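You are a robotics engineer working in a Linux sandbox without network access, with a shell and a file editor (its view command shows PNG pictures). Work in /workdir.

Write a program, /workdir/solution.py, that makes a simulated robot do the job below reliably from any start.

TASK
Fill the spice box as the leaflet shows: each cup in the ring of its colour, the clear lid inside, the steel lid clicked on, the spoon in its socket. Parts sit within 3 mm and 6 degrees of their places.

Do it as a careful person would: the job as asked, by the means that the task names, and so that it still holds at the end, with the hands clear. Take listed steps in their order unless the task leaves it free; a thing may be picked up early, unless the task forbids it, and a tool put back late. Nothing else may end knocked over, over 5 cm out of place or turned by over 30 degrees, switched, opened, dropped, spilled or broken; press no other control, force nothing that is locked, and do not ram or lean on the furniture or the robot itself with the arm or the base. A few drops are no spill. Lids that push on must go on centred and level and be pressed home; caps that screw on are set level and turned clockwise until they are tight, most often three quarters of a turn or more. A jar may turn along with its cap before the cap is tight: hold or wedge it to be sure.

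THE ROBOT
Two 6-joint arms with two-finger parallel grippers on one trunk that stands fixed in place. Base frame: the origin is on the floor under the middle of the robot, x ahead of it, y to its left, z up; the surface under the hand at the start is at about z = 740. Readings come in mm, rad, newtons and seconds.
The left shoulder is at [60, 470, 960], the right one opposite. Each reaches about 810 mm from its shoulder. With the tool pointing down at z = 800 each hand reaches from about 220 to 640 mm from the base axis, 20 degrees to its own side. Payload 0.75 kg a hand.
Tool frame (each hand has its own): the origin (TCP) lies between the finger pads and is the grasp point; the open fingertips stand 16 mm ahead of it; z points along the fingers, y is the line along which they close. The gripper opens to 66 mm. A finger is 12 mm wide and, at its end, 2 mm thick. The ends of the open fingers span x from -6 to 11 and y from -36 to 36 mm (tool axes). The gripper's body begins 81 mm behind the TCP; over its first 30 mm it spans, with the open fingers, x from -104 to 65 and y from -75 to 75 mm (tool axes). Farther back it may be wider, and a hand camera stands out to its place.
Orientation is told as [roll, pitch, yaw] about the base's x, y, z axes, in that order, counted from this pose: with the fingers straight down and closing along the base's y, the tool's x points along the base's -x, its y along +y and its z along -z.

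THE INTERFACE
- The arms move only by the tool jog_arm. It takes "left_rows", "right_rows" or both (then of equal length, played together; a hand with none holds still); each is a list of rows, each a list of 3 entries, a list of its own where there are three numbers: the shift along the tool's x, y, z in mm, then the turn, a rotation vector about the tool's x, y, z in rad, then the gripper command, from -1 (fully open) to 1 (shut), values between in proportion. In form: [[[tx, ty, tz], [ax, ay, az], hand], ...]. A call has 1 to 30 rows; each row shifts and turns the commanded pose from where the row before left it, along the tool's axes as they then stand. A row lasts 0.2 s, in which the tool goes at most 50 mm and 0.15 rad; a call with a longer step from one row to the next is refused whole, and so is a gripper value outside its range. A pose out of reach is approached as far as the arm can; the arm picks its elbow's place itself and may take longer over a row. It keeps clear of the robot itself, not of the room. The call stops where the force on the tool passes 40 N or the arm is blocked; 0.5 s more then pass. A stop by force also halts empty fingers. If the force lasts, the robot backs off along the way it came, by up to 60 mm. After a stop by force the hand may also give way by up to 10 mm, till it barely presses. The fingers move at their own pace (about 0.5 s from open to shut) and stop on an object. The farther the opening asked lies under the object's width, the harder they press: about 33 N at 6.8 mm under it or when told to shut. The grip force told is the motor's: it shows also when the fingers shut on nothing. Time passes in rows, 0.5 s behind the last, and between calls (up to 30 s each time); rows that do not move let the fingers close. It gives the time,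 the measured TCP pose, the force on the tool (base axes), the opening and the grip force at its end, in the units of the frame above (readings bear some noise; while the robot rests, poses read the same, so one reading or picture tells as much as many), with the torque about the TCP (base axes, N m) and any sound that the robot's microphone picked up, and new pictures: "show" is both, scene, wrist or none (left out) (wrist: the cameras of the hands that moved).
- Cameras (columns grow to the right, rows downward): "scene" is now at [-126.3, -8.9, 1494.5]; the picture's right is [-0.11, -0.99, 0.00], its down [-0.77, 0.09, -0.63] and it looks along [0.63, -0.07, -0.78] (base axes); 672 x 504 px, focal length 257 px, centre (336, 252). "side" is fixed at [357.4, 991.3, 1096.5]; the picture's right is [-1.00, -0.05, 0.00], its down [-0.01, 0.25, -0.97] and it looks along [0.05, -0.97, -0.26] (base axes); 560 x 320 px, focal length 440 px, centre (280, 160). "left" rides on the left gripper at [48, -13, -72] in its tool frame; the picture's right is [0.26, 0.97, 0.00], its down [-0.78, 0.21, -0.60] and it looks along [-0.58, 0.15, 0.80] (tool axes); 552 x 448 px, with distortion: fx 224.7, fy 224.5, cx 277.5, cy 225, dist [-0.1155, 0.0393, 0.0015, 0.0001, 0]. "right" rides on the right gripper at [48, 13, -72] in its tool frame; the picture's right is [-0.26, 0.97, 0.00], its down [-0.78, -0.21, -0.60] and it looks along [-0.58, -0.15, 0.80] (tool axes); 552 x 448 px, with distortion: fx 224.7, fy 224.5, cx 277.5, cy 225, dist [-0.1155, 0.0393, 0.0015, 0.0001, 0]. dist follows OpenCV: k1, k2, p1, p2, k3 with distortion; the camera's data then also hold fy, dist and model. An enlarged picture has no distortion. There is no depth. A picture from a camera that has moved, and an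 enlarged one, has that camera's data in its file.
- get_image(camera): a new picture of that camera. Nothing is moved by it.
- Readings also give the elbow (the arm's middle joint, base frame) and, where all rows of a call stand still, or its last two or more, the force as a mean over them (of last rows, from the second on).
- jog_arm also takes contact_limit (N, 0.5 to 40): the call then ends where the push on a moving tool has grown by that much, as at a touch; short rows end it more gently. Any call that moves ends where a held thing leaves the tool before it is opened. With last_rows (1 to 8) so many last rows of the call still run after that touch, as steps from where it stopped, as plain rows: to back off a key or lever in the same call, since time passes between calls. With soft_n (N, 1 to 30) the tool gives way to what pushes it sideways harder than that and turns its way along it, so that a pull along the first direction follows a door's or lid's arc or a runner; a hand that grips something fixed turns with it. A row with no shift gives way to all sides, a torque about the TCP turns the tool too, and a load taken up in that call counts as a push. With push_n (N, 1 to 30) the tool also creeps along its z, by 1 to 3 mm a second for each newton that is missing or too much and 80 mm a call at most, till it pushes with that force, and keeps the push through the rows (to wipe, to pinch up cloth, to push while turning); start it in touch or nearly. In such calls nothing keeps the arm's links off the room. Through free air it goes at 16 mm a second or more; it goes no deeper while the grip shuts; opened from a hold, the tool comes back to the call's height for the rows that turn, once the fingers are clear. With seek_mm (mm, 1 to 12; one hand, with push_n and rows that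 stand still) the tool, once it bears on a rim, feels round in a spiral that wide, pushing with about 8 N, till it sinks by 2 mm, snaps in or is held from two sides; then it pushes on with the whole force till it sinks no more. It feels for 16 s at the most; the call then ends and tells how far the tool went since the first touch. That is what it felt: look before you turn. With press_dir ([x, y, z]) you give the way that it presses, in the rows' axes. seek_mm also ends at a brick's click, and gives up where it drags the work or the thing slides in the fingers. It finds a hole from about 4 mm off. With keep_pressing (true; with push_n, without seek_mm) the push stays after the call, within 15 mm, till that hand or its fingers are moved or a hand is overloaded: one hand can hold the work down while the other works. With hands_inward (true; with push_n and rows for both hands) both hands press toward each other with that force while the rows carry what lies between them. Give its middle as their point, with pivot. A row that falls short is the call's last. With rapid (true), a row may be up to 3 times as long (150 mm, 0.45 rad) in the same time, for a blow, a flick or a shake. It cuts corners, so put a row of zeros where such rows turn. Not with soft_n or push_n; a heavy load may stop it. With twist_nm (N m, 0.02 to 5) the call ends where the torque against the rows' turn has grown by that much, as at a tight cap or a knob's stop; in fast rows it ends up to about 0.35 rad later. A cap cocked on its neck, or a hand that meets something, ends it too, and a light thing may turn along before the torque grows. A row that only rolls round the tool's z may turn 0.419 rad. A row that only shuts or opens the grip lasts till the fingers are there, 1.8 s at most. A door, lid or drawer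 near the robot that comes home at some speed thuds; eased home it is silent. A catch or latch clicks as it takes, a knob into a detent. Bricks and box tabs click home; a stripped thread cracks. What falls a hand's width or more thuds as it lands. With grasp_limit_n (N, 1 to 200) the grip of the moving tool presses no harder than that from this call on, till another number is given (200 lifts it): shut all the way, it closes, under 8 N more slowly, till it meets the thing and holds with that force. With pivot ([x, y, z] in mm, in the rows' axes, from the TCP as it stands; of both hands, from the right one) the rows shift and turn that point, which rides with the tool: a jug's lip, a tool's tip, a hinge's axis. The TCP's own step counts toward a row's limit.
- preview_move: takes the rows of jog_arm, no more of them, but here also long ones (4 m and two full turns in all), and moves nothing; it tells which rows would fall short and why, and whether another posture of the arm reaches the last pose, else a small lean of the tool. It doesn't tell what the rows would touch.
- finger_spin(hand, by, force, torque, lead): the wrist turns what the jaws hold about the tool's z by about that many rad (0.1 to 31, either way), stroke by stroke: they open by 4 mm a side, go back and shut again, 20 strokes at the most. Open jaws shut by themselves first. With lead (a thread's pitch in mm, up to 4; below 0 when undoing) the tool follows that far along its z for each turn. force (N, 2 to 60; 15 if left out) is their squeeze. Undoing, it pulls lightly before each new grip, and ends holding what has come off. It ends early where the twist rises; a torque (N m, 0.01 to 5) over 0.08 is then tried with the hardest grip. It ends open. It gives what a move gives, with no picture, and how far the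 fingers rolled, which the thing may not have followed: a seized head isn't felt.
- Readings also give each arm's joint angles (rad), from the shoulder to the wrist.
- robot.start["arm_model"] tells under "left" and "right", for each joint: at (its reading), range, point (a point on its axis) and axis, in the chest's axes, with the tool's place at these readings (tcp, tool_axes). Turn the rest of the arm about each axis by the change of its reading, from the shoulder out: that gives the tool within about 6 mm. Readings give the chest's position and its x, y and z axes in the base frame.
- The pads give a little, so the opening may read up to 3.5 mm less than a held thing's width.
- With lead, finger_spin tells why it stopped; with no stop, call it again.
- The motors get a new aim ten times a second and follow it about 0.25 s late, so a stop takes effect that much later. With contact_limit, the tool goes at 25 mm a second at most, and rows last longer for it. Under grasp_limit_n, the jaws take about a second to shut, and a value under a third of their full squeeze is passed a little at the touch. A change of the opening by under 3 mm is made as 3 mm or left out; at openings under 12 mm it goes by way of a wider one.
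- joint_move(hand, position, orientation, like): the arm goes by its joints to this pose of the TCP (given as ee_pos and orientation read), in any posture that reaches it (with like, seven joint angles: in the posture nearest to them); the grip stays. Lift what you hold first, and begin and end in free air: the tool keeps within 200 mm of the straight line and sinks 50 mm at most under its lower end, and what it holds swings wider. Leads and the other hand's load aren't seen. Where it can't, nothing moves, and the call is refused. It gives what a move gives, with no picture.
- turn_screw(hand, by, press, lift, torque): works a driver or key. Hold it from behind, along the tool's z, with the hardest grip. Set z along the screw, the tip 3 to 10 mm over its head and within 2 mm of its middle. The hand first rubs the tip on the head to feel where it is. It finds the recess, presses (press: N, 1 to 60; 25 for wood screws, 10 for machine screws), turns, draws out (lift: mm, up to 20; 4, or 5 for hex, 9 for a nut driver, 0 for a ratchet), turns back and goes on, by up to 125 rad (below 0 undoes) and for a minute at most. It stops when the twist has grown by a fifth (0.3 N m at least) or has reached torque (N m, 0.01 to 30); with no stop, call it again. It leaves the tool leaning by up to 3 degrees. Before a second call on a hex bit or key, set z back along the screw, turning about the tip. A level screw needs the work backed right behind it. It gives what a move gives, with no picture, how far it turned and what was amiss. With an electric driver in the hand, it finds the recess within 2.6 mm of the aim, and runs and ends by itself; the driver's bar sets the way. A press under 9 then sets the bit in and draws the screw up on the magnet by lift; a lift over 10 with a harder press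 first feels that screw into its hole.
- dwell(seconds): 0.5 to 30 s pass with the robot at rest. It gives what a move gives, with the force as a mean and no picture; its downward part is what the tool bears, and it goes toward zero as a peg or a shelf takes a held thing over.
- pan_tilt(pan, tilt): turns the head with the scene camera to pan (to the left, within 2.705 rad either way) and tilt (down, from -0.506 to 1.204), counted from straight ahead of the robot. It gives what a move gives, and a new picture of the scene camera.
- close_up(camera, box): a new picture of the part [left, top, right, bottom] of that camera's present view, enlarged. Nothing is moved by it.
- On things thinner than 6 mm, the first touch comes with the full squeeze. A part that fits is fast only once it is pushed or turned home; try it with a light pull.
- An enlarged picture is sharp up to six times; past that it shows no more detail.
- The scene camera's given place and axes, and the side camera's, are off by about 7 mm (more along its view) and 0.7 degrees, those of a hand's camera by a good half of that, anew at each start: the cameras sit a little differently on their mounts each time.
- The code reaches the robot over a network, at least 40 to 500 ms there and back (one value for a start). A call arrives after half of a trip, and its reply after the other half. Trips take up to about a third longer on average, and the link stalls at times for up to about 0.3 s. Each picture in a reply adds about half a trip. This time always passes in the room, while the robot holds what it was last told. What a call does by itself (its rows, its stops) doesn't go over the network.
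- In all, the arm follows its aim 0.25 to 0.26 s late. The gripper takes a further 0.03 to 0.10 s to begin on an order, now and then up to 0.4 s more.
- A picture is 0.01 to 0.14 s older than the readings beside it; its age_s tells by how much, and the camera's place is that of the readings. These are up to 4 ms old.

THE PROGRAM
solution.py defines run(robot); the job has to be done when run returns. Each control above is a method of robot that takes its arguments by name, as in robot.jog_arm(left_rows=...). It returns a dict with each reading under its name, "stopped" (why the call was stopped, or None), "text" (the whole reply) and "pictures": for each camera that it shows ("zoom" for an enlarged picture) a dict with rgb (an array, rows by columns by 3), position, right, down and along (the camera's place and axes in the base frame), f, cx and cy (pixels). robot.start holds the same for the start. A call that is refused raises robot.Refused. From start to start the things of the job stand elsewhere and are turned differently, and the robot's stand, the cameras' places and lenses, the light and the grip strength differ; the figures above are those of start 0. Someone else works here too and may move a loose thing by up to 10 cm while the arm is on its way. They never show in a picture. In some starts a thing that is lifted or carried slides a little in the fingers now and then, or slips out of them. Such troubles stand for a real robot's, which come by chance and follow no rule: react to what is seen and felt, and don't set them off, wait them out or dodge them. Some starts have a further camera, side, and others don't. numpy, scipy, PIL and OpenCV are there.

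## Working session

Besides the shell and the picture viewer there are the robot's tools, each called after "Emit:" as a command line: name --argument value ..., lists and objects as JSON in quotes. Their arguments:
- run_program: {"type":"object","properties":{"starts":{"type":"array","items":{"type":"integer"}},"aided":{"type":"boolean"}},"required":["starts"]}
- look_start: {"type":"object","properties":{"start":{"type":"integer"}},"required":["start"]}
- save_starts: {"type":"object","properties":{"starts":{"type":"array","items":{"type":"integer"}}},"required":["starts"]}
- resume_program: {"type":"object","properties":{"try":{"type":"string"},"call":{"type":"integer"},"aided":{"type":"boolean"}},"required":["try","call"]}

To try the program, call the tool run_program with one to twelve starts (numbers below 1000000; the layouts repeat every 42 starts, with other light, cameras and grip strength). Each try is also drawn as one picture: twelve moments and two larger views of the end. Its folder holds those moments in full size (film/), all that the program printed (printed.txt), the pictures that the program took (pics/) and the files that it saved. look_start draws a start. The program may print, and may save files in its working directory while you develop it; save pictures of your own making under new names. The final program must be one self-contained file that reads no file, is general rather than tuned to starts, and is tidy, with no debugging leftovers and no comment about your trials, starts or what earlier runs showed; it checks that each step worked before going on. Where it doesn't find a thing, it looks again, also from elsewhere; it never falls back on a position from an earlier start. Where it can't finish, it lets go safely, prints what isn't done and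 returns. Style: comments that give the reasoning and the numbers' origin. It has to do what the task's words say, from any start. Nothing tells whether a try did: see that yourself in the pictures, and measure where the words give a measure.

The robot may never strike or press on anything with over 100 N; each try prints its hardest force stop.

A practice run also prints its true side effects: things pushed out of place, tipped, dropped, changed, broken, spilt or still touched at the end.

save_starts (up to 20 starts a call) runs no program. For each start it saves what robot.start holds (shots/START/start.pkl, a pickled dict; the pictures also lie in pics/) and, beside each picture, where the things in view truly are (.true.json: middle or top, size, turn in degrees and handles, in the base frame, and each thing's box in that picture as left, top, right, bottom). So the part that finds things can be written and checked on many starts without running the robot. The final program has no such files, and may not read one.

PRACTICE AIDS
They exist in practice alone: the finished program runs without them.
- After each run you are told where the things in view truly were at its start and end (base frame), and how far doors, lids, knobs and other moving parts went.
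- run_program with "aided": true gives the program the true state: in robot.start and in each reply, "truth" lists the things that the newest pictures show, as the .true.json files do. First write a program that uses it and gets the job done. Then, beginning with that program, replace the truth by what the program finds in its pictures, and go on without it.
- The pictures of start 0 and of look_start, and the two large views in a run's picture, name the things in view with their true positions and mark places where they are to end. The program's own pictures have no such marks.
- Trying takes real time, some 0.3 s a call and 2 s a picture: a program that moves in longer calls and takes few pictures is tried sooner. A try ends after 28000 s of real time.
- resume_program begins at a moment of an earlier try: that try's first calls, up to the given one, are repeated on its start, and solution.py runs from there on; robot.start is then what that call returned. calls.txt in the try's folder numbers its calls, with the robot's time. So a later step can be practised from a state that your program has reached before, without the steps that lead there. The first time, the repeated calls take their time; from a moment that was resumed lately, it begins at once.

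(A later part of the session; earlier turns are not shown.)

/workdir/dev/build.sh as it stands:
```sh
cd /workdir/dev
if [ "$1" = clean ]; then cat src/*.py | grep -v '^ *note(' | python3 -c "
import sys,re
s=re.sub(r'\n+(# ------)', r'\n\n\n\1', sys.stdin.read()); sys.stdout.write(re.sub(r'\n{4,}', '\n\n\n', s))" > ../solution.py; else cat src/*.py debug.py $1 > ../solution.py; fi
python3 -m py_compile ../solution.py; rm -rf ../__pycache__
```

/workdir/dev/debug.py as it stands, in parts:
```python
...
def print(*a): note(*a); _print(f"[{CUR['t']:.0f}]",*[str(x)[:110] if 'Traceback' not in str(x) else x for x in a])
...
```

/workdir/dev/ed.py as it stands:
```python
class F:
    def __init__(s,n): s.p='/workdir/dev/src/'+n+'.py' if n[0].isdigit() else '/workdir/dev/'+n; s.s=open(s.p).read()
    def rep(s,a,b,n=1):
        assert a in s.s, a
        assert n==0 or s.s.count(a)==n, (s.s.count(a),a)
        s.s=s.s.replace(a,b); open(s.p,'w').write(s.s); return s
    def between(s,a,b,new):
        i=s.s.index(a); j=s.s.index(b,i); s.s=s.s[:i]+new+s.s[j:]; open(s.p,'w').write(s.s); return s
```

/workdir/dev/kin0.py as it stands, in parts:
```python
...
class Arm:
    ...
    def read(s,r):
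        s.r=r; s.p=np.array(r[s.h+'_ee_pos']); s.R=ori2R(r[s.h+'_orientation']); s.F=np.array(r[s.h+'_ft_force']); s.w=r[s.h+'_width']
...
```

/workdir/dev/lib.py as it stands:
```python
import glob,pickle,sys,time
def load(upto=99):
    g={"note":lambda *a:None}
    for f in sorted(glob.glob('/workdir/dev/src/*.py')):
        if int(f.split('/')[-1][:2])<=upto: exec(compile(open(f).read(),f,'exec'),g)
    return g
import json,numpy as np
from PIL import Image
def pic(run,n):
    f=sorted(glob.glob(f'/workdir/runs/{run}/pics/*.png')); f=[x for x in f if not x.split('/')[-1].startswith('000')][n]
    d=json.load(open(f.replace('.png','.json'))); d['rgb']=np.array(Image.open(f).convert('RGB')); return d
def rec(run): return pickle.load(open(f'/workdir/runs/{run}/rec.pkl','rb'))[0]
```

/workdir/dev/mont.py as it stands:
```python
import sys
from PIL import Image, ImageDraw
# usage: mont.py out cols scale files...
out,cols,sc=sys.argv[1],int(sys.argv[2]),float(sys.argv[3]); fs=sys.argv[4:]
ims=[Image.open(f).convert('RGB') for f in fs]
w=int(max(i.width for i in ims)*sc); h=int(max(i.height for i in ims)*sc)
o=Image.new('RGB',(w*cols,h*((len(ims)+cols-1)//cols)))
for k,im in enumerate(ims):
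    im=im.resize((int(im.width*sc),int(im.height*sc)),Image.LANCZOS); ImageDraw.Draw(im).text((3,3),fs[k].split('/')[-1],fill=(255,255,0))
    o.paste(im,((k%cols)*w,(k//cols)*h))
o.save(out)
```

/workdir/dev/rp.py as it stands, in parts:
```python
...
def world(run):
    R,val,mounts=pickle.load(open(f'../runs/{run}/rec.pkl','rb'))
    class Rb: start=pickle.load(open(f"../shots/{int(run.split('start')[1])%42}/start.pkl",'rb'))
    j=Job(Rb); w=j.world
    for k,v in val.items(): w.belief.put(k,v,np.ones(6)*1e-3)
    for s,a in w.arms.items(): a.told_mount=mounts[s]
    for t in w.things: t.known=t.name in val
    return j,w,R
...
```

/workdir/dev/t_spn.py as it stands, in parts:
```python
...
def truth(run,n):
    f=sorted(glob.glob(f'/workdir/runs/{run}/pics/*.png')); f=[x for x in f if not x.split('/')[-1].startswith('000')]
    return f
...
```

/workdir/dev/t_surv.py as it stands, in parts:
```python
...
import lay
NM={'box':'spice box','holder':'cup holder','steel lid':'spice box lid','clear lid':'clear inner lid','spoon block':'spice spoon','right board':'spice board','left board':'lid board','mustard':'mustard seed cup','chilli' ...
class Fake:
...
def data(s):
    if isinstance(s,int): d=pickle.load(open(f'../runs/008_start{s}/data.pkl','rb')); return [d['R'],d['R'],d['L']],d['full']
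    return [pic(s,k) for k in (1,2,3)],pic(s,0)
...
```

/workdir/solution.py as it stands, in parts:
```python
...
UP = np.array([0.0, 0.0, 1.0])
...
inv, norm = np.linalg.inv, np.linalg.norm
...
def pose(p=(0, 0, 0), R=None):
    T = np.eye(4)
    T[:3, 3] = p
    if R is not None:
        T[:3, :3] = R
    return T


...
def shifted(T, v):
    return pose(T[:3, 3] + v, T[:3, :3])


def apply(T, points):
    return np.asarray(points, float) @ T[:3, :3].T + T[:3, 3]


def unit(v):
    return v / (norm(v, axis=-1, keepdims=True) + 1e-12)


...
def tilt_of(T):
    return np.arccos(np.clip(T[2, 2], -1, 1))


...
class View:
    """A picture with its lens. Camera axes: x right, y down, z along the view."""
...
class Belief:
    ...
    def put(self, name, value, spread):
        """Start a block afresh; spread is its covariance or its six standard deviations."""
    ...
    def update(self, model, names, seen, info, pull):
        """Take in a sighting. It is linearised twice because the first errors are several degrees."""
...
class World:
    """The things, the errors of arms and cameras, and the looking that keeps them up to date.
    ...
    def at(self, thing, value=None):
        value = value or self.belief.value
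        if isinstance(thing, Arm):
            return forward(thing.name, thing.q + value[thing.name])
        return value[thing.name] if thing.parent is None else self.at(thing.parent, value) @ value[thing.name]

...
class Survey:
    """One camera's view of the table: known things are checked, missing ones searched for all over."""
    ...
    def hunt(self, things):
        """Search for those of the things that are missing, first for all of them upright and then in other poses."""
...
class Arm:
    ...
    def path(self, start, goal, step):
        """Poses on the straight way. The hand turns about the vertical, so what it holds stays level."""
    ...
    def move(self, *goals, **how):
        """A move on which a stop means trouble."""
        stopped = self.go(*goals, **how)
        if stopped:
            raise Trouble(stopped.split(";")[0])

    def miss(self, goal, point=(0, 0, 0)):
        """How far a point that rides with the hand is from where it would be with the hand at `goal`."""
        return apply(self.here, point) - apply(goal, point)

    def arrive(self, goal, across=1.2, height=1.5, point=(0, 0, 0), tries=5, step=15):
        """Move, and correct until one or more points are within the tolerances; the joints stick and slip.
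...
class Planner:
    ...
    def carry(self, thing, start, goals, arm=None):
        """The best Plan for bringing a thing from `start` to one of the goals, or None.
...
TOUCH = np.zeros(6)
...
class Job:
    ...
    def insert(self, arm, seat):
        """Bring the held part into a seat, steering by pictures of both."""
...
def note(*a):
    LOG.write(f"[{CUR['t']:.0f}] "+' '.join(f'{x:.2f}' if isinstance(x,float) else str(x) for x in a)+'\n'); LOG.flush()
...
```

```bash
cd /workdir/runs; ls 024_start127 | grep -v "^v[0-9]" ; grep -h "END" 0{19,24}_start*/log.txt | cut -d' ' -f3- ; grep -n "> pick cumin" -A32 024_start127/log.txt | grep -v unseen | cut -c1-190 | head -40
```

```text
calls.txt
film
film.png
log.txt
pics
printed.txt
rec.pkl
solution.py
hold1y0 salt1 fenn1 must1 chil1 turm1 rock1 cumi1 clea1 stee0 spoo1y1t3
hold1y0 salt1 fenn1 must0 chil2 turm1 rock2 cumi1 clea0 stee0 spoo2y-1t3
hold2y0 salt1 fenn2 must1 chil2 turm1 rock1 cumi2 clea1 stee1 spoo1y1
hold1y0 salt2 fenn2 must0 chil2 turm2 rock3 cumi1 clea0 stee0 spoo1y-1
hold1y0 salt2 fenn1 must1 chil2 rock1 cumi2 clea1 stee0 spoo1y0t3
hold1y1 salt1 fenn1 must1 chil2 turm1 rock0 cumi2 clea0 stee0 spoo2y0
hold2y1 salt1 fenn2 must2 chil2 turm2 rock2 cumi2 clea1 stee1 spoo1y-1t3
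hold1y-1 salt1 fenn1 must1 chil2 turm1 rock1 cumi1 clea2 stee0 spoo1y0
hold2y1 salt2 fenn1 must2 chil2 turm2 rock2 cumi2 clea1 stee1 spoo1y1t2
hold1y0 salt1 fenn1 must1 chil2 turm2 rock1 cumi2 clea1 stee1 spoo1y0t3
hold1y0 salt1 fenn1 must2 chil1 turm1 rock1 cumi1 clea1 stee1 spoo1y0
hold2y-1 salt1 fenn1 must1 chil2 turm2 rock1 cumi5 clea1 stee0 spoo1y0t3
hold1y-1 salt1 fenn1 must0 chil2 turm1 rock2 cumi3 clea2 stee0 spoo1y-1
hold1y0 salt1 fenn3 must1 chil2 turm2 rock1 cumi2 clea1 stee0 spoo1y0t3
hold1y-1 salt2 fenn1 must1 chil1 turm2 rock1 cumi2 clea1 stee0 spoo1y-1
hold1y-1 salt1 fenn1 must1 chil2 turm1 rock2 cumi1 clea2 stee1 spoo1y0t3
hold1y0 salt1 fenn1 must2 chil1 turm1 rock1 cumi0 clea1 stee0 spoo1y0t3
hold1y0 salt2 fenn1 must1 chil1 turm3 rock2 cumi1 clea2 stee1 spoo2y-1
hold2y1 salt2 fenn0 must2 chil1 turm3 rock1 cumi1 clea1 stee1 spoo1y-1
hold1y1 salt1 fenn1 must2 chil1 turm2 rock2 cumi1 clea1 stee1 spoo1y0t2
hold1y0 salt1 fenn1 must1 chil1 turm1 rock1 cumi2 clea1 stee0 spoo1y0
hold1y0 salt2 fenn2 must1 chil1 turm1 rock1 cumi1 clea2 stee0 spoo1y0t2
138:[455] > pick cumin call 228
139-[463] v79 r cumin  True 0.66/0.60  105 [ 3.9 -3.7 -8.7  0.7  0.3  0.2] T[ 272 -309  767]e[-2 -2  0]t23/23
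140-[465] v80 r cumin  True 0.92/0.92  167 [ 0.3 -0.4 -0.5 -0.1 -0.1 -0.1] T[ 272 -309  767]e[-2 -2  0]t23/23
141-[472] v81 r cumin HELD True 0.91/0.91  198 [-0.6 -0.6  0.  -0.6  0.1 -0.2] T[ 270 -314  792]e[-2 -2  0]t22/22
142-[472] > insert right call 237
143-[478] v82 r cumin HELD True 0.80/0.80  200 [ 0.1 -0.1  0.6 -0.2 -0.1 -0. ] T[428   8 834]e[-1 -2  1]
144-[478] v83 r box  True 0.51/0.52  152 [-0.8  0.4 -0.1  0.   0.1 -0.1] T[472 -35 768]e[-1 -3  0]y-1@-3
145-[478] v83 r holder  True 0.81/0.81  148 [-0.6  0.2  0.8  0.2  0.3 -0.4] T[472 -22 755]e[ 0 -3  1]y-0@-3
146-[486] mouth [0 0 0] [ 0.4 -0.   5.2]
147-[488] down [-0.6 -1.4 -1.1] [-2.3, -3.5, 6.5]
148-[493] centred [2.1 2.2 1. ]
149-[502] survey cumin:[425   5 746]T[428  11 766]e[-3 -6  2]
150-[502] plan clear lid 11.56 left 25.00
151-[502] > calibrate left call 256
152-[511] v88 l steel lid  True 0.64  231 [-1.5  5.9 -0.1  0.5  0.7  0.3] T[523 310 774]e[ 2 -3  0]
153-[511] v88 l clear lid  True 0.66  115 [-2.1  4.1 -1.   0.3 -0.4 -1.4] T[358 206 759]e[ 2 -1  0]
154-[511] v88 l left board  True 0.97  104 [ 0.6  0.7 -2.   0.5  0.5  0.1] T[445 260 744]e[ 3 -2  0]y-0@-8
157-[516] v89 l box  True 0.52  210 [ 1.6 -1.1 -3.4  0.2 -0.1  0.1] T[472 -35 768]e[-1 -3  0]y-0@-3
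158-[516] v89 l holder  True 0.63  123 [ 0.6  2.2  0.4 -0.1  0.2 -1.5] T[473 -21 755]e[-1 -3  1]y-1@-4
159-[516] v89 l steel lid  True 0.63  87 [-0.3 -1.3  0.6  0.2  0.1 -0. ] T[523 310 774]e[ 1 -2  0]
161-[516] v89 l left board  True 0.97  75 [-0.2 -0.2  0.1  0.1  0.   0. ] T[445 260 744]e[ 1 -2  0]y-0@-8
162-[522] v90 l steel lid  True 0.65  216 [-0.3 -0.4  0.8 -0.1 -0.2 -0. ] T[523 310 774]e[ 0 -3  1]
163-[522] v90 l left board  True 0.97  115 [-0.1 -0.1 -0.4 -0.1  0.   0. ] T[445 260 744]e[ 0 -2  0]y-0@-8
164-[522] v90 l clear lid  True 0.69  125 [-0.1 -0.3  0.3  0.2  0.   0.1] T[358 206 759]e[ 1 -2  1]
167-[528] v91 l box  True 0.49/0.53  240 [ 1.2  1.6 -0.   0.   0.1  0. ] T[472 -35 768]e[-1 -3  0]y-1@-3
168-[528] > pick clear lid call 266
169-[532] v92 l clear lid  True 0.71/0.71  193 [ 0.6  0.6 -0.1  0.2  0.   0.1] T[358 206 759]e[ 2 -3  1]
170-[534] v93 l clear lid  True 0.70/0.70  181 [-0.2  0.2  0.7  0.   0.1  0. ] T[358 206 759]e[ 2 -3  1]
```

```bash
cd /workdir/runs; echo == 140; grep -A40 "> pick spoon" 024_start140/log.txt | grep -v "unseen\|find" | cut -c1-170 | head -36; echo == 142; awk '/held thing left/{p++} p==1' 024_start142/log.txt | grep -v "unseen\|find " | cut -c1-170 | head -36
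```

```text
== 140
[665] > pick spoon call 327
[674] v118 r spoon block  True 0.62/0.76 MOVED 64 [ 0.7  3.7 -7.3  0.  -0.2  0.7] 
[674] hollow 0.60 0.71
[674] Trouble: the spoon has its hollow on the other side.
[674] > recover call 330
[682] survey
[682] plan spoon 5.01 right 10.00
[682] > pick spoon call 335
[692] v124 r spoon block  True 0.65/0.66  64 [ 1.4 -0.1 -0.5 -0.5 -0.4 -0.7] 
[692] hollow 0.68 0.75
[692] v125 r spoon  True 0.53/0.68 MOVED 44 [ 3.2 -0.2  0.4  3.6 -3.1 14.2] T[ 315 -140  791]e[ 0 -1 -1]y-166@0t5/0
[696] hollow 0.59 0.79
[696] Trouble: the spoon has its hollow on the other side.
[696] > recover call 340
[704] survey
[704] plan spoon 4.64 right 10.00
[704] > pick spoon call 346
[715] v131 r spoon block  True 0.62/0.84 MOVED 56 [ -0.6   4.5 -11.2  -0.4   0.3  -0.6] 
[715] hollow 0.85 0.81
[715] v132 r spoon  True 0.81/0.83  65 [ -1.3  -0.4  -0.1  -2.7   2.8 -16.3] T[ 315 -140  791]e[ 1  3 -2]y-2@0
[720] hollow 0.84 0.51
[720] v133 r spoon  True 0.82/0.82  95 [-0.3  1.   0.5  0.4  0.5  2.5] T[ 315 -140  791]e[ 1  3 -2]y-1@0
[727] v135 r spoon HELD True 0.89  91 [ 1.   1.4 -0.6 -0.8 -0.2  0.1] T[ 316 -140  821]e[ 0  2 -1]y-0@0
[727] > insert right call 357
[732] v137 r spoon HELD True 0.79  93 [-0.1 -1.1  2.7 -0.2 -0.4  0.3] T[473 -86 855]e[0 3 1]y1@-3
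[732] v138 r box  True 0.71/0.72  86 [-0.5  0.3  5.5  0.6  0.2  0.8] T[477  10 768]e[0 2 2]y-0@-2
[742] mouth [0 0 0] [ 0.3 -0.4  4.5]
[745] down [-0.5 -0.3 -2.5] [1.6, 1.4, 2.9]
[749] v140 r spoon  True 0.80/0.78  98 [-0.7 -0.5  1.6  0.3  2.1 -2.5] T[473 -83 792]e[-1  1  2]y1@-3
[749] seated spoon [0.4 0.3 0. ] [ 1.4 -1.7  0.4]
[756] survey spoon:[473 -81 752]y-2T[473 -83 792]e[-1  1  2]y1@-3
[756] The spice box is filled and closed, and the spoon is in its socket.
[756] END hold2y1 salt2 fenn0 must2 chil1 turm3 rock1 cumi1 clea1 stee1 spoo1y-1
[756] right offsets [ 0.4  0.1 -0.4 -0.8  0.5 -0.3] mount [ 2.1 -3.2 -3.9]
[756] left offsets [ 1.1 -0.5  0.7 -2.8  0.1  1.2] mount [ 0.5  3.1 -0.9]
[756] real s 1351.63
== 142
[281] STOP right stopped in row 7 (right hand): the held thing left the tool; the commanded pose is now the [ 484.9 -162.   855.3] call 133
```

```bash
cd /workdir/runs; python3 - <<'EOF'
import glob,re,numpy as np,pickle
rows=[]
for f in sorted(glob.glob('019_*/log.txt')+glob.glob('024_*/log.txt')):
    name=None; down=None; out=[]
    for l in open(f):
        if '> pick' in l: name=l.split('pick ')[1].split(' call')[0]
        if '] down' in l: down=np.array(l.split('[')[2].split(']')[0].split(),float); rows.append(down[:3])
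        if '] centred' in l: c=np.array(l.split('[')[2].split(']')[0].split(),float); out.append(f"{name[:4]} d{down[0]:.1f},{down[1]:.1f} c{c[0]:.1f},{c[1]:.1f},{c[2]:.1f}")
    print(f[4:12],' | '.join(out))
r=np.array(rows); print(len(r),r.mean(0),r.std(0),np.percentile(np.hypot(r[:,0],r[:,1]),[50,90,99]))
EOF
echo == 142; awk '/Trouble: stopped in row 7/{p=1} p' 024_start142/log.txt | grep -v "unseen\|find " | grep -v " [rl] \(holder\|box\|steel\|clear\|left\|right\)" | cut -c1-170 | head -34
```

```text
start1/l hold d-0.3,-1.7 c0.7,0.3,-0.2 | fenn d0.2,1.1 c0.2,-0.9,0.2
start101 fenn d0.8,0.2 c-0.2,-0.4,0.1 | chil d0.1,1.0 c0.8,0.3,1.1 | turm d0.4,1.0 c0.3,-0.0,0.9 | rock d0.5,1.4 c0.9,0.5,1.2 | cumi d1.4,0.5 c0.4,-0.5,1.6
start15/ hold d2.7,2.1 c0.9,0.6,0.3
start48/ salt d-0.5,-1.2 c-0.0,1.6,0.5 | fenn d1.7,0.8 c1.2,1.8,-0.0 | turm d0.5,0.8 c0.5,1.1,0.4 | rock d-1.2,-0.8 c0.8,1.4,0.6
start57/ fenn d1.5,0.7 c1.4,1.3,0.6 | must d-0.4,1.1 c0.2,0.1,-0.3 | chil d1.2,1.3 c1.8,1.0,1.3 | turm d-0.3,1.3 c-0.3,0.3,0.4
start6/l hold d1.4,1.1 c1.0,1.8,1.6 | salt d0.3,1.0 c-0.1,-0.4,0.5 | must d1.0,1.0 c0.6,1.1,1.2 | chil d0.1,0.4 c0.6,1.3,0.5 | rock d0.1,-0.9 c0.4,0.4,0.5
start7/l hold d0.4,2.1 c0.2,0.7,1.5 | fenn d1.0,1.2 c1.6,1.2,0.0 | must d0.8,-0.1 c1.3,1.8,0.2 | turm d0.8,0.5 c0.2,-0.2,0.4
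start84/ fenn d-1.7,-0.0 c0.7,0.3,0.4 | chil d0.4,1.7 c1.0,2.1,0.8 | cumi d0.3,0.7 c0.5,0.4,0.4
start92/ must d0.1,1.6 c0.4,-0.5,0.6 | turm d-0.5,1.6 c0.6,0.9,0.8 | rock d1.2,1.4 c0.5,0.5,0.9
start94/ hold d-1.0,-1.6 c0.4,0.5,0.9 | fenn d-0.7,1.0 c1.6,1.4,1.1 | cumi d0.1,0.4 c0.4,-0.5,1.0
start126 salt d1.1,1.5 c0.5,0.4,0.3 | fenn d-0.2,1.5 c1.1,0.1,0.3 | cumi d0.7,0.3 c0.4,0.2,0.4
start127 must d1.4,0.2 c0.6,-0.1,0.3 | turm d0.6,0.2 c2.1,1.2,-0.2 | rock d-0.0,-0.4 c-0.3,0.9,0.5 | cumi d-0.6,-1.4 c2.1,2.2,1.0
start128 fenn d-0.6,-1.5 c1.9,1.1,0.1 | must d0.7,-1.5 c1.4,-0.2,-0.1 | turm d0.1,0.2 c0.3,1.5,-0.0 | rock d0.4,0.4 c0.0,0.6,0.4 | cumi d1.1,0.1 c1.5,1.6,1.1
start129 fenn d1.3,1.1 c1.2,0.5,0.3 | chil d0.6,-0.0 c0.2,1.0,0.1 | rock d1.2,-0.2 c0.2,-0.4,0.4
start130 fenn d-0.4,0.4 c0.2,0.7,1.1 | chil d-0.2,0.1 c0.8,0.9,0.1 | cumi d0.5,0.8 c1.0,1.4,1.7
start131 chil d-0.3,-0.4 c1.2,1.5,0.5 | turm d1.1,1.4 c0.2,0.5,0.5
start133 fenn d-0.2,1.1 c0.2,1.7,0.4 | must d0.7,-1.4 c0.8,0.9,1.0 | chil d1.6,1.8 c-0.4,1.4,0.8
start138 turm d-0.5,-0.5 c0.9,1.0,0.5 | rock d-0.4,-1.1 c0.7,-0.2,0.7
start140 salt d0.4,0.5 c1.4,0.5,0.2 | must d1.1,0.4 c1.5,1.2,1.2 | turm d-0.3,-0.2 c1.7,1.6,0.6
start142 salt d0.4,1.1 c-0.0,0.8,0.7 | must d0.9,1.6 c0.6,0.7,0.6 | chil d1.7,1.7 c-0.5,1.0,0.7 | turm d-1.0,-1.1 c2.1,0.7,0.5 | rock d0.5,1.3 c1.4,1.7,0.8
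start144 must d1.2,0.6 c1.6,0.1,0.7 | chil d1.1,1.7 c0.7,0.6,0.7 | turm d-2.0,-1.2 c0.5,0.7,0.0 | rock d1.2,-0.4 c0.1,1.1,0.4 | cumi d-0.3,1.2 c1.3,0.9,1.2
start145 salt d-1.6,-0.9 c-0.7,0.8,0.2 | chil d2.2,-0.1 c0.6,0.8,0.2 | cumi d1.2,0.7 c0.7,-0.3,0.5
255 [0.38980392 0.06235294 0.59294118] [0.93350171 0.98215168 2.24767182] [1.02956301 1.87134066 4.87214868]
== 142
[281] Trouble: stopped in row 7 (right hand): the held thing left the tool.
[281] > recover call 133
[287] survey fennel:[277 398 758]t61T[ 444 -170  770]e[-148  568   -2]t61/90
[287] plan fennel 14.76 left 31.00
[287] > pick fennel call 139
[329] v48 l fennel  False 0.26/0.42  105 [-13.2 -10.    3.4  -0.2  -0.    0.4] T[ 444 -170  770]e[-148  568   -2]t61/90
[329] Trouble: the left hand does not see the fennel where it should be.
[329] > recover call 141
[335] survey
[335] plan fennel 14.76 left 31.00
[335] > pick fennel call 146
[343] v52 l fennel  False 0.26/0.41  103 [-14.3 -10.6  11.3   0.1   0.4  -0.3] T[ 444 -170  770]e[-148  568   -2]t61/90
[343] Trouble: the left hand does not see the fennel where it should be.
[343] > recover call 148
[349] survey
[349] plan fennel 14.76 left 31.00
[349] > pick fennel call 153
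[357] v56 l fennel  True 0.28/0.59 MOVED 88 [ 61.6 -24.2   6.    2.6   1.6  -4.6] T[ 444 -170  770]e[-86 542   3]t62/90
[360] v57 l fennel  False 0.15/0.36  255 [ 0.3  0.3 -0.2 -0.1  0.1  0.2] T[ 444 -170  770]e[-86 542   3]t62/90
[360] Trouble: the left hand does not see the fennel where it should be.
[360] > recover call 157
[366] v60 s fennel  False 0.38/0.44  95 [-12.9  -0.8  -5.2  -0.7  -1.4   1.2] T[ 444 -170  770]e[-86 542   3]t62/90
[366] survey
[462] plan fennel 35.15 right 44.00
[462] > pick fennel call 178
[471] v75 r fennel  True 0.65/0.65  110 [ 1.3  1.4  0.3  0.1 -0.  -0.1] T[ 444 -170  770]e[-2 -1  0]t90/90
[474] v76 r fennel  True 0.74/0.74  238 [ 0.2 -0.   0.3 -0.2 -0.2  0.1] T[ 444 -170  770]e[-2 -1  0]t90/90
[484] v77 r fennel HELD True 0.77/0.76  281 [-0.5 -0.2 -1.   0.7  0.7 -0.5] T[ 446 -171  795]e[-1 -1  0]t91/91
[484] > insert right call 191
[494] v78 r fennel HELD True 0.74/0.74  283 [ 0.5  0.  -0.1  0.1 -0.4  0. ] T[489  32 830]e[1 0 1]
[499] mouth [0 0 0] [-0.3 -0.5  3.5]
[501] down [ 5.1  3.5 14.3] [-10.5, -14.2, 13.5]
[503] v80 r fennel HELD True 0.71/0.75  263 [-1.4 -0.4 -0.  -0.5  2.2 -0. ] T[489  32 831]e[1 0 0]t1/3
[509] mouth [0 0 0] [0.1 0.2 2.5]
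```

```bash
cd /workdir/runs; awk '/Trouble: stopped in row 7/{p=1} p' 024_start142/log.txt | grep "find " | head -30 | cut -c1-100 | awk '{k=$1" "int(substr($7,2)/30); if(!(k in s)){s[k]=1; print}}'; awk '/Trouble: stopped in row 7/{p=1} p' 024_start142/log.txt | grep "find " | grep "\[4[0-9][0-9]\]\|\[36" | head -5;  awk '/Trouble: stopped in row 9/{p=1} p' 024_start142/log.txt | grep -v "unseen\|find " | grep -v " [rl] \(holder\|box\|steel\|clear\|left\|right\)" | cut -c1-170 | head -14; for s in 144 145; do awk '/Trouble: stopped in row/{p=1} p' 024_start$s/log.txt | grep -v "unseen\|find " | cut -c1-170 | head -5; done; cd ../dev; rm -f m.png; python3 - <<'EOF'
from lib import *
import re
L=open('../runs/024_start142/log.txt').read().split('Trouble: stopped in row 7')[0]
n=max(int(x) for x in re.findall(r' v(\d+) ',L)); print(n)
Image.fromarray(pic('024_start142',n+1)['rgb']).save('/tmp/a.png'); Image.fromarray(pic('024_start142',n+3)['rgb']).save('/tmp/b.png')
EOF
python3 mont.py m.png 2 0.9 /tmp/b.png /tmp/a.png
```

```text
[287]   find fennel loose 0.74 0.74 [296.4 398.1 767.2] 61.02
[366]   find fennel loose 0.75 0.75 [297.4 402.5 767.3] 61.00
[407]   find fennel loose 0.66 0.66 [ 441.4 -172.   770.6] 90.09
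[604]   find chilli  0.52 0.87 [598.1 -90.  756.7] 0.60
[604]   find chilli loose 0.84 0.84 [591.7 -89.4 763.1] 0.25
[366]   find fennel loose 0.75 0.75 [297.4 402.5 767.3] 61.00
[366]   find fennel loose 0.74 0.74 [298.4 404.4 765.5] 61.02
[366]   find fennel loose 0.69 0.69 [296.5 401.5 768.9] 60.90
[366]   find fennel loose 0.74 0.74 [295.3 374.  770.7] 61.01
[407]   find fennel loose 0.66 0.66 [ 441.4 -172.   770.6] 90.09
[599] Trouble: stopped in row 9 (right hand): the held thing left the tool.
[599] > recover call 256
[604] survey chilli:[588 -89 746]T[593 -88 761]e[-5 -1  7]
[604] plan chilli 15.82 right 31.00
[604] > pick chilli call 261
[622] v100 r chilli  True 0.78/0.78  112 [ 5.3 -0.2 -6.8 -0.3  0.2 -0. ] T[593 -88 761]e[ 0 -1  0]
[625] v101 r chilli  True 0.81/0.81  252 [ 0.1  0.1 -0.  -0.1 -0.2  0. ] T[593 -88 761]e[ 0 -1  0]
[636] v102 r chilli HELD True 0.85/0.84  279 [-0.6 -0.4  0.4  0.3 -0.3 -0. ] T[589 -89 781]e[0 0 0]
[636] > insert right call 274
[641] v103 r chilli HELD True 0.78/0.78  281 [-0.1 -0.3  0.2 -0.  -0.  -0. ] T[441  63 837]e[1 0 1]
[654] mouth [0 0 0] [ 0.7 -0.4  3.6]
[656] down [1.7 1.7 0.7] [-7.1, -9.0, 2.1]
[662] centred [-0.5  1.   0.7]
[670] survey chilli:[440  61 746]T[439  62 766]e[ 1 -1  1]
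[210] Trouble: stopped in row 10 (right hand): the held thing left the tool.
[210] > recover call 92
[217] survey fennel:[ 459 -155  749]T[ 455 -158  770]e[4 3 0]
[217] plan fennel 13.56 right 25.00
[217] > pick fennel call 97
[122] Trouble: stopped in row 6 (right hand): the held thing left the tool.
[122] > recover call 49
[125] survey right board:[ 450 -384  740]y-3T[ 451 -385  755]e[-1  1  0]y-0@-3 holder:[ 522 -493  749]y1t5T[ 525 -497  756]e[-2  3  3]y1@0t5/5 salt:[ 403 -336  749]T[ 404
[125] plan holder 6.84 right 0.00
[141] v25 r box  True 0.64/0.65  327 [ 0.2 -0.9 -1.1 -0.2  0.2  0. ] T[454 -54 768]e[-2  2  0]y-0@0
43
```

View /workdir/dev/m.png

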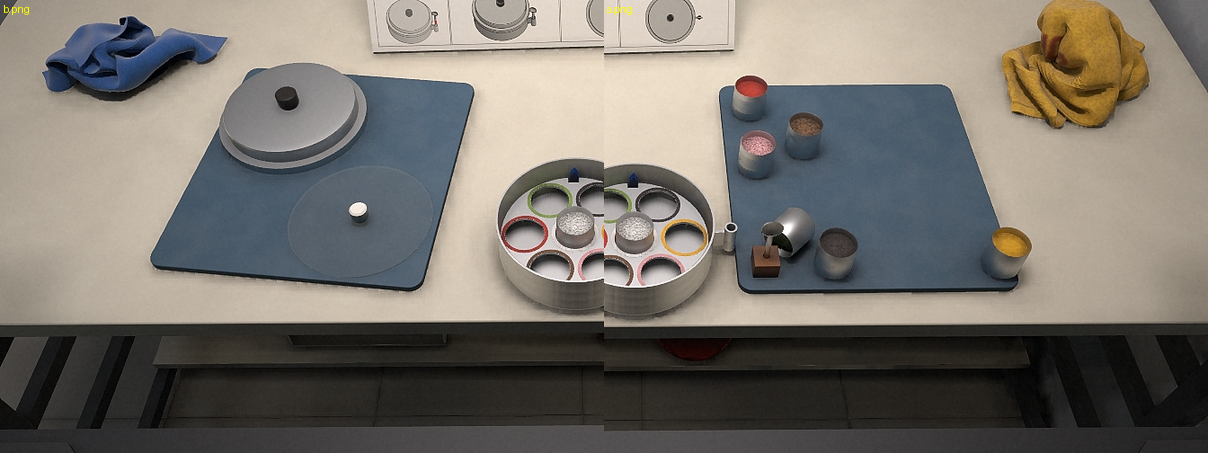

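```bash
cd /workdir/dev; cat > /tmp/p.py <<'EOF'
import ed
f=ed.F('80_job')
f.rep('''        if norm(arm.miss(goal, foot)[:2]) > 1.4:
            arm.arrive(shifted(goal, 2 * UP), 0.8, 2, foot, tries=3)
            arm.move(shifted(goal, -2 * UP), step=5, extra=TOUCH)
''','''        if norm(arm.miss(goal, foot)[:2]) > 1.2:
            # It is let go just off the floor, as touching down again would take it aside by a millimetre.
            arm.arrive(shifted(goal, 1.5 * UP), 0.7, 1.5, foot)
''')
f.rep('''        if thing is self.world.spoon and not arm.held and tilt_of(self.world.at(thing)) < 0.5:''',
'''        if thing is self.world.spoon and close and not arm.held and tilt_of(self.world.at(thing)) < 0.5:''')
f.rep('''shows only from above its rim, where the right way fits better by 0.2."""''','''shows only from close above, where the right way fits better by 0.2."""''')
f.rep('''            if self.plan.carry(world.spoon, world.at(world.spoon), [shifted(goal, (left - 15) * unit(astray) - astray)]):
''','''            farther = shifted(goal, (left - 15) * unit(astray) - astray)
            if self.plan.carry(world.spoon, world.at(world.spoon), [farther]):
''')
f=ed.F('50_survey')
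f.rep('''        found = camera @ seen.pose
''','''        found = camera @ seen.pose
        if apply(found, thing.middle)[0] < (world.table_edge or 0) - 15:      # the table's rails can look like a cup
            return None
''')
EOF
PYTHONPATH=. python3 /tmp/p.py; sh build.sh clean; awk 'length>120{print FNR": "$0}' ../solution.py; cd ../runs; python3 - <<'EOF'
import sys; sys.path.insert(0,'/workdir/dev')
from lib import *
G=load(60); globals().update(G)
import t_surv,lay
for s in ('024_start142','024_start127','024_start133','019_start15','024_start128'):
    tiles,full=t_surv.data(s); w=t_surv.World(t_surv.Fake(tiles,full)); wide=t_surv.View(full); w.belief.put('shake',pose(),np.ones(6)*1e-4); sv=t_surv.Survey(w,wide); sv.hunt(w.things[:3])
    T=lay.truth(int(s.split('start')[1])%42); print(s,w.table_edge,min(v['centre'][0] for k,v in T.items() if 'cup' in k),T['spice board']['centre'][0]-165)
EOF
```

```text
024_start142 340.0 411.0 380.0
024_start127 251.0 272.0 285.0
024_start133 246.0 270.0 285.0
019_start15 240.0 243.0 285.0
024_start128 299.0 346.0 335.0
```

```bash
cd /workdir/dev; sh build.sh clean; rm -rf src_025; cp -r src src_025; cp ../solution.py good025.py; grep -c "note(\|truth" ../solution.py
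```

```text
0
```

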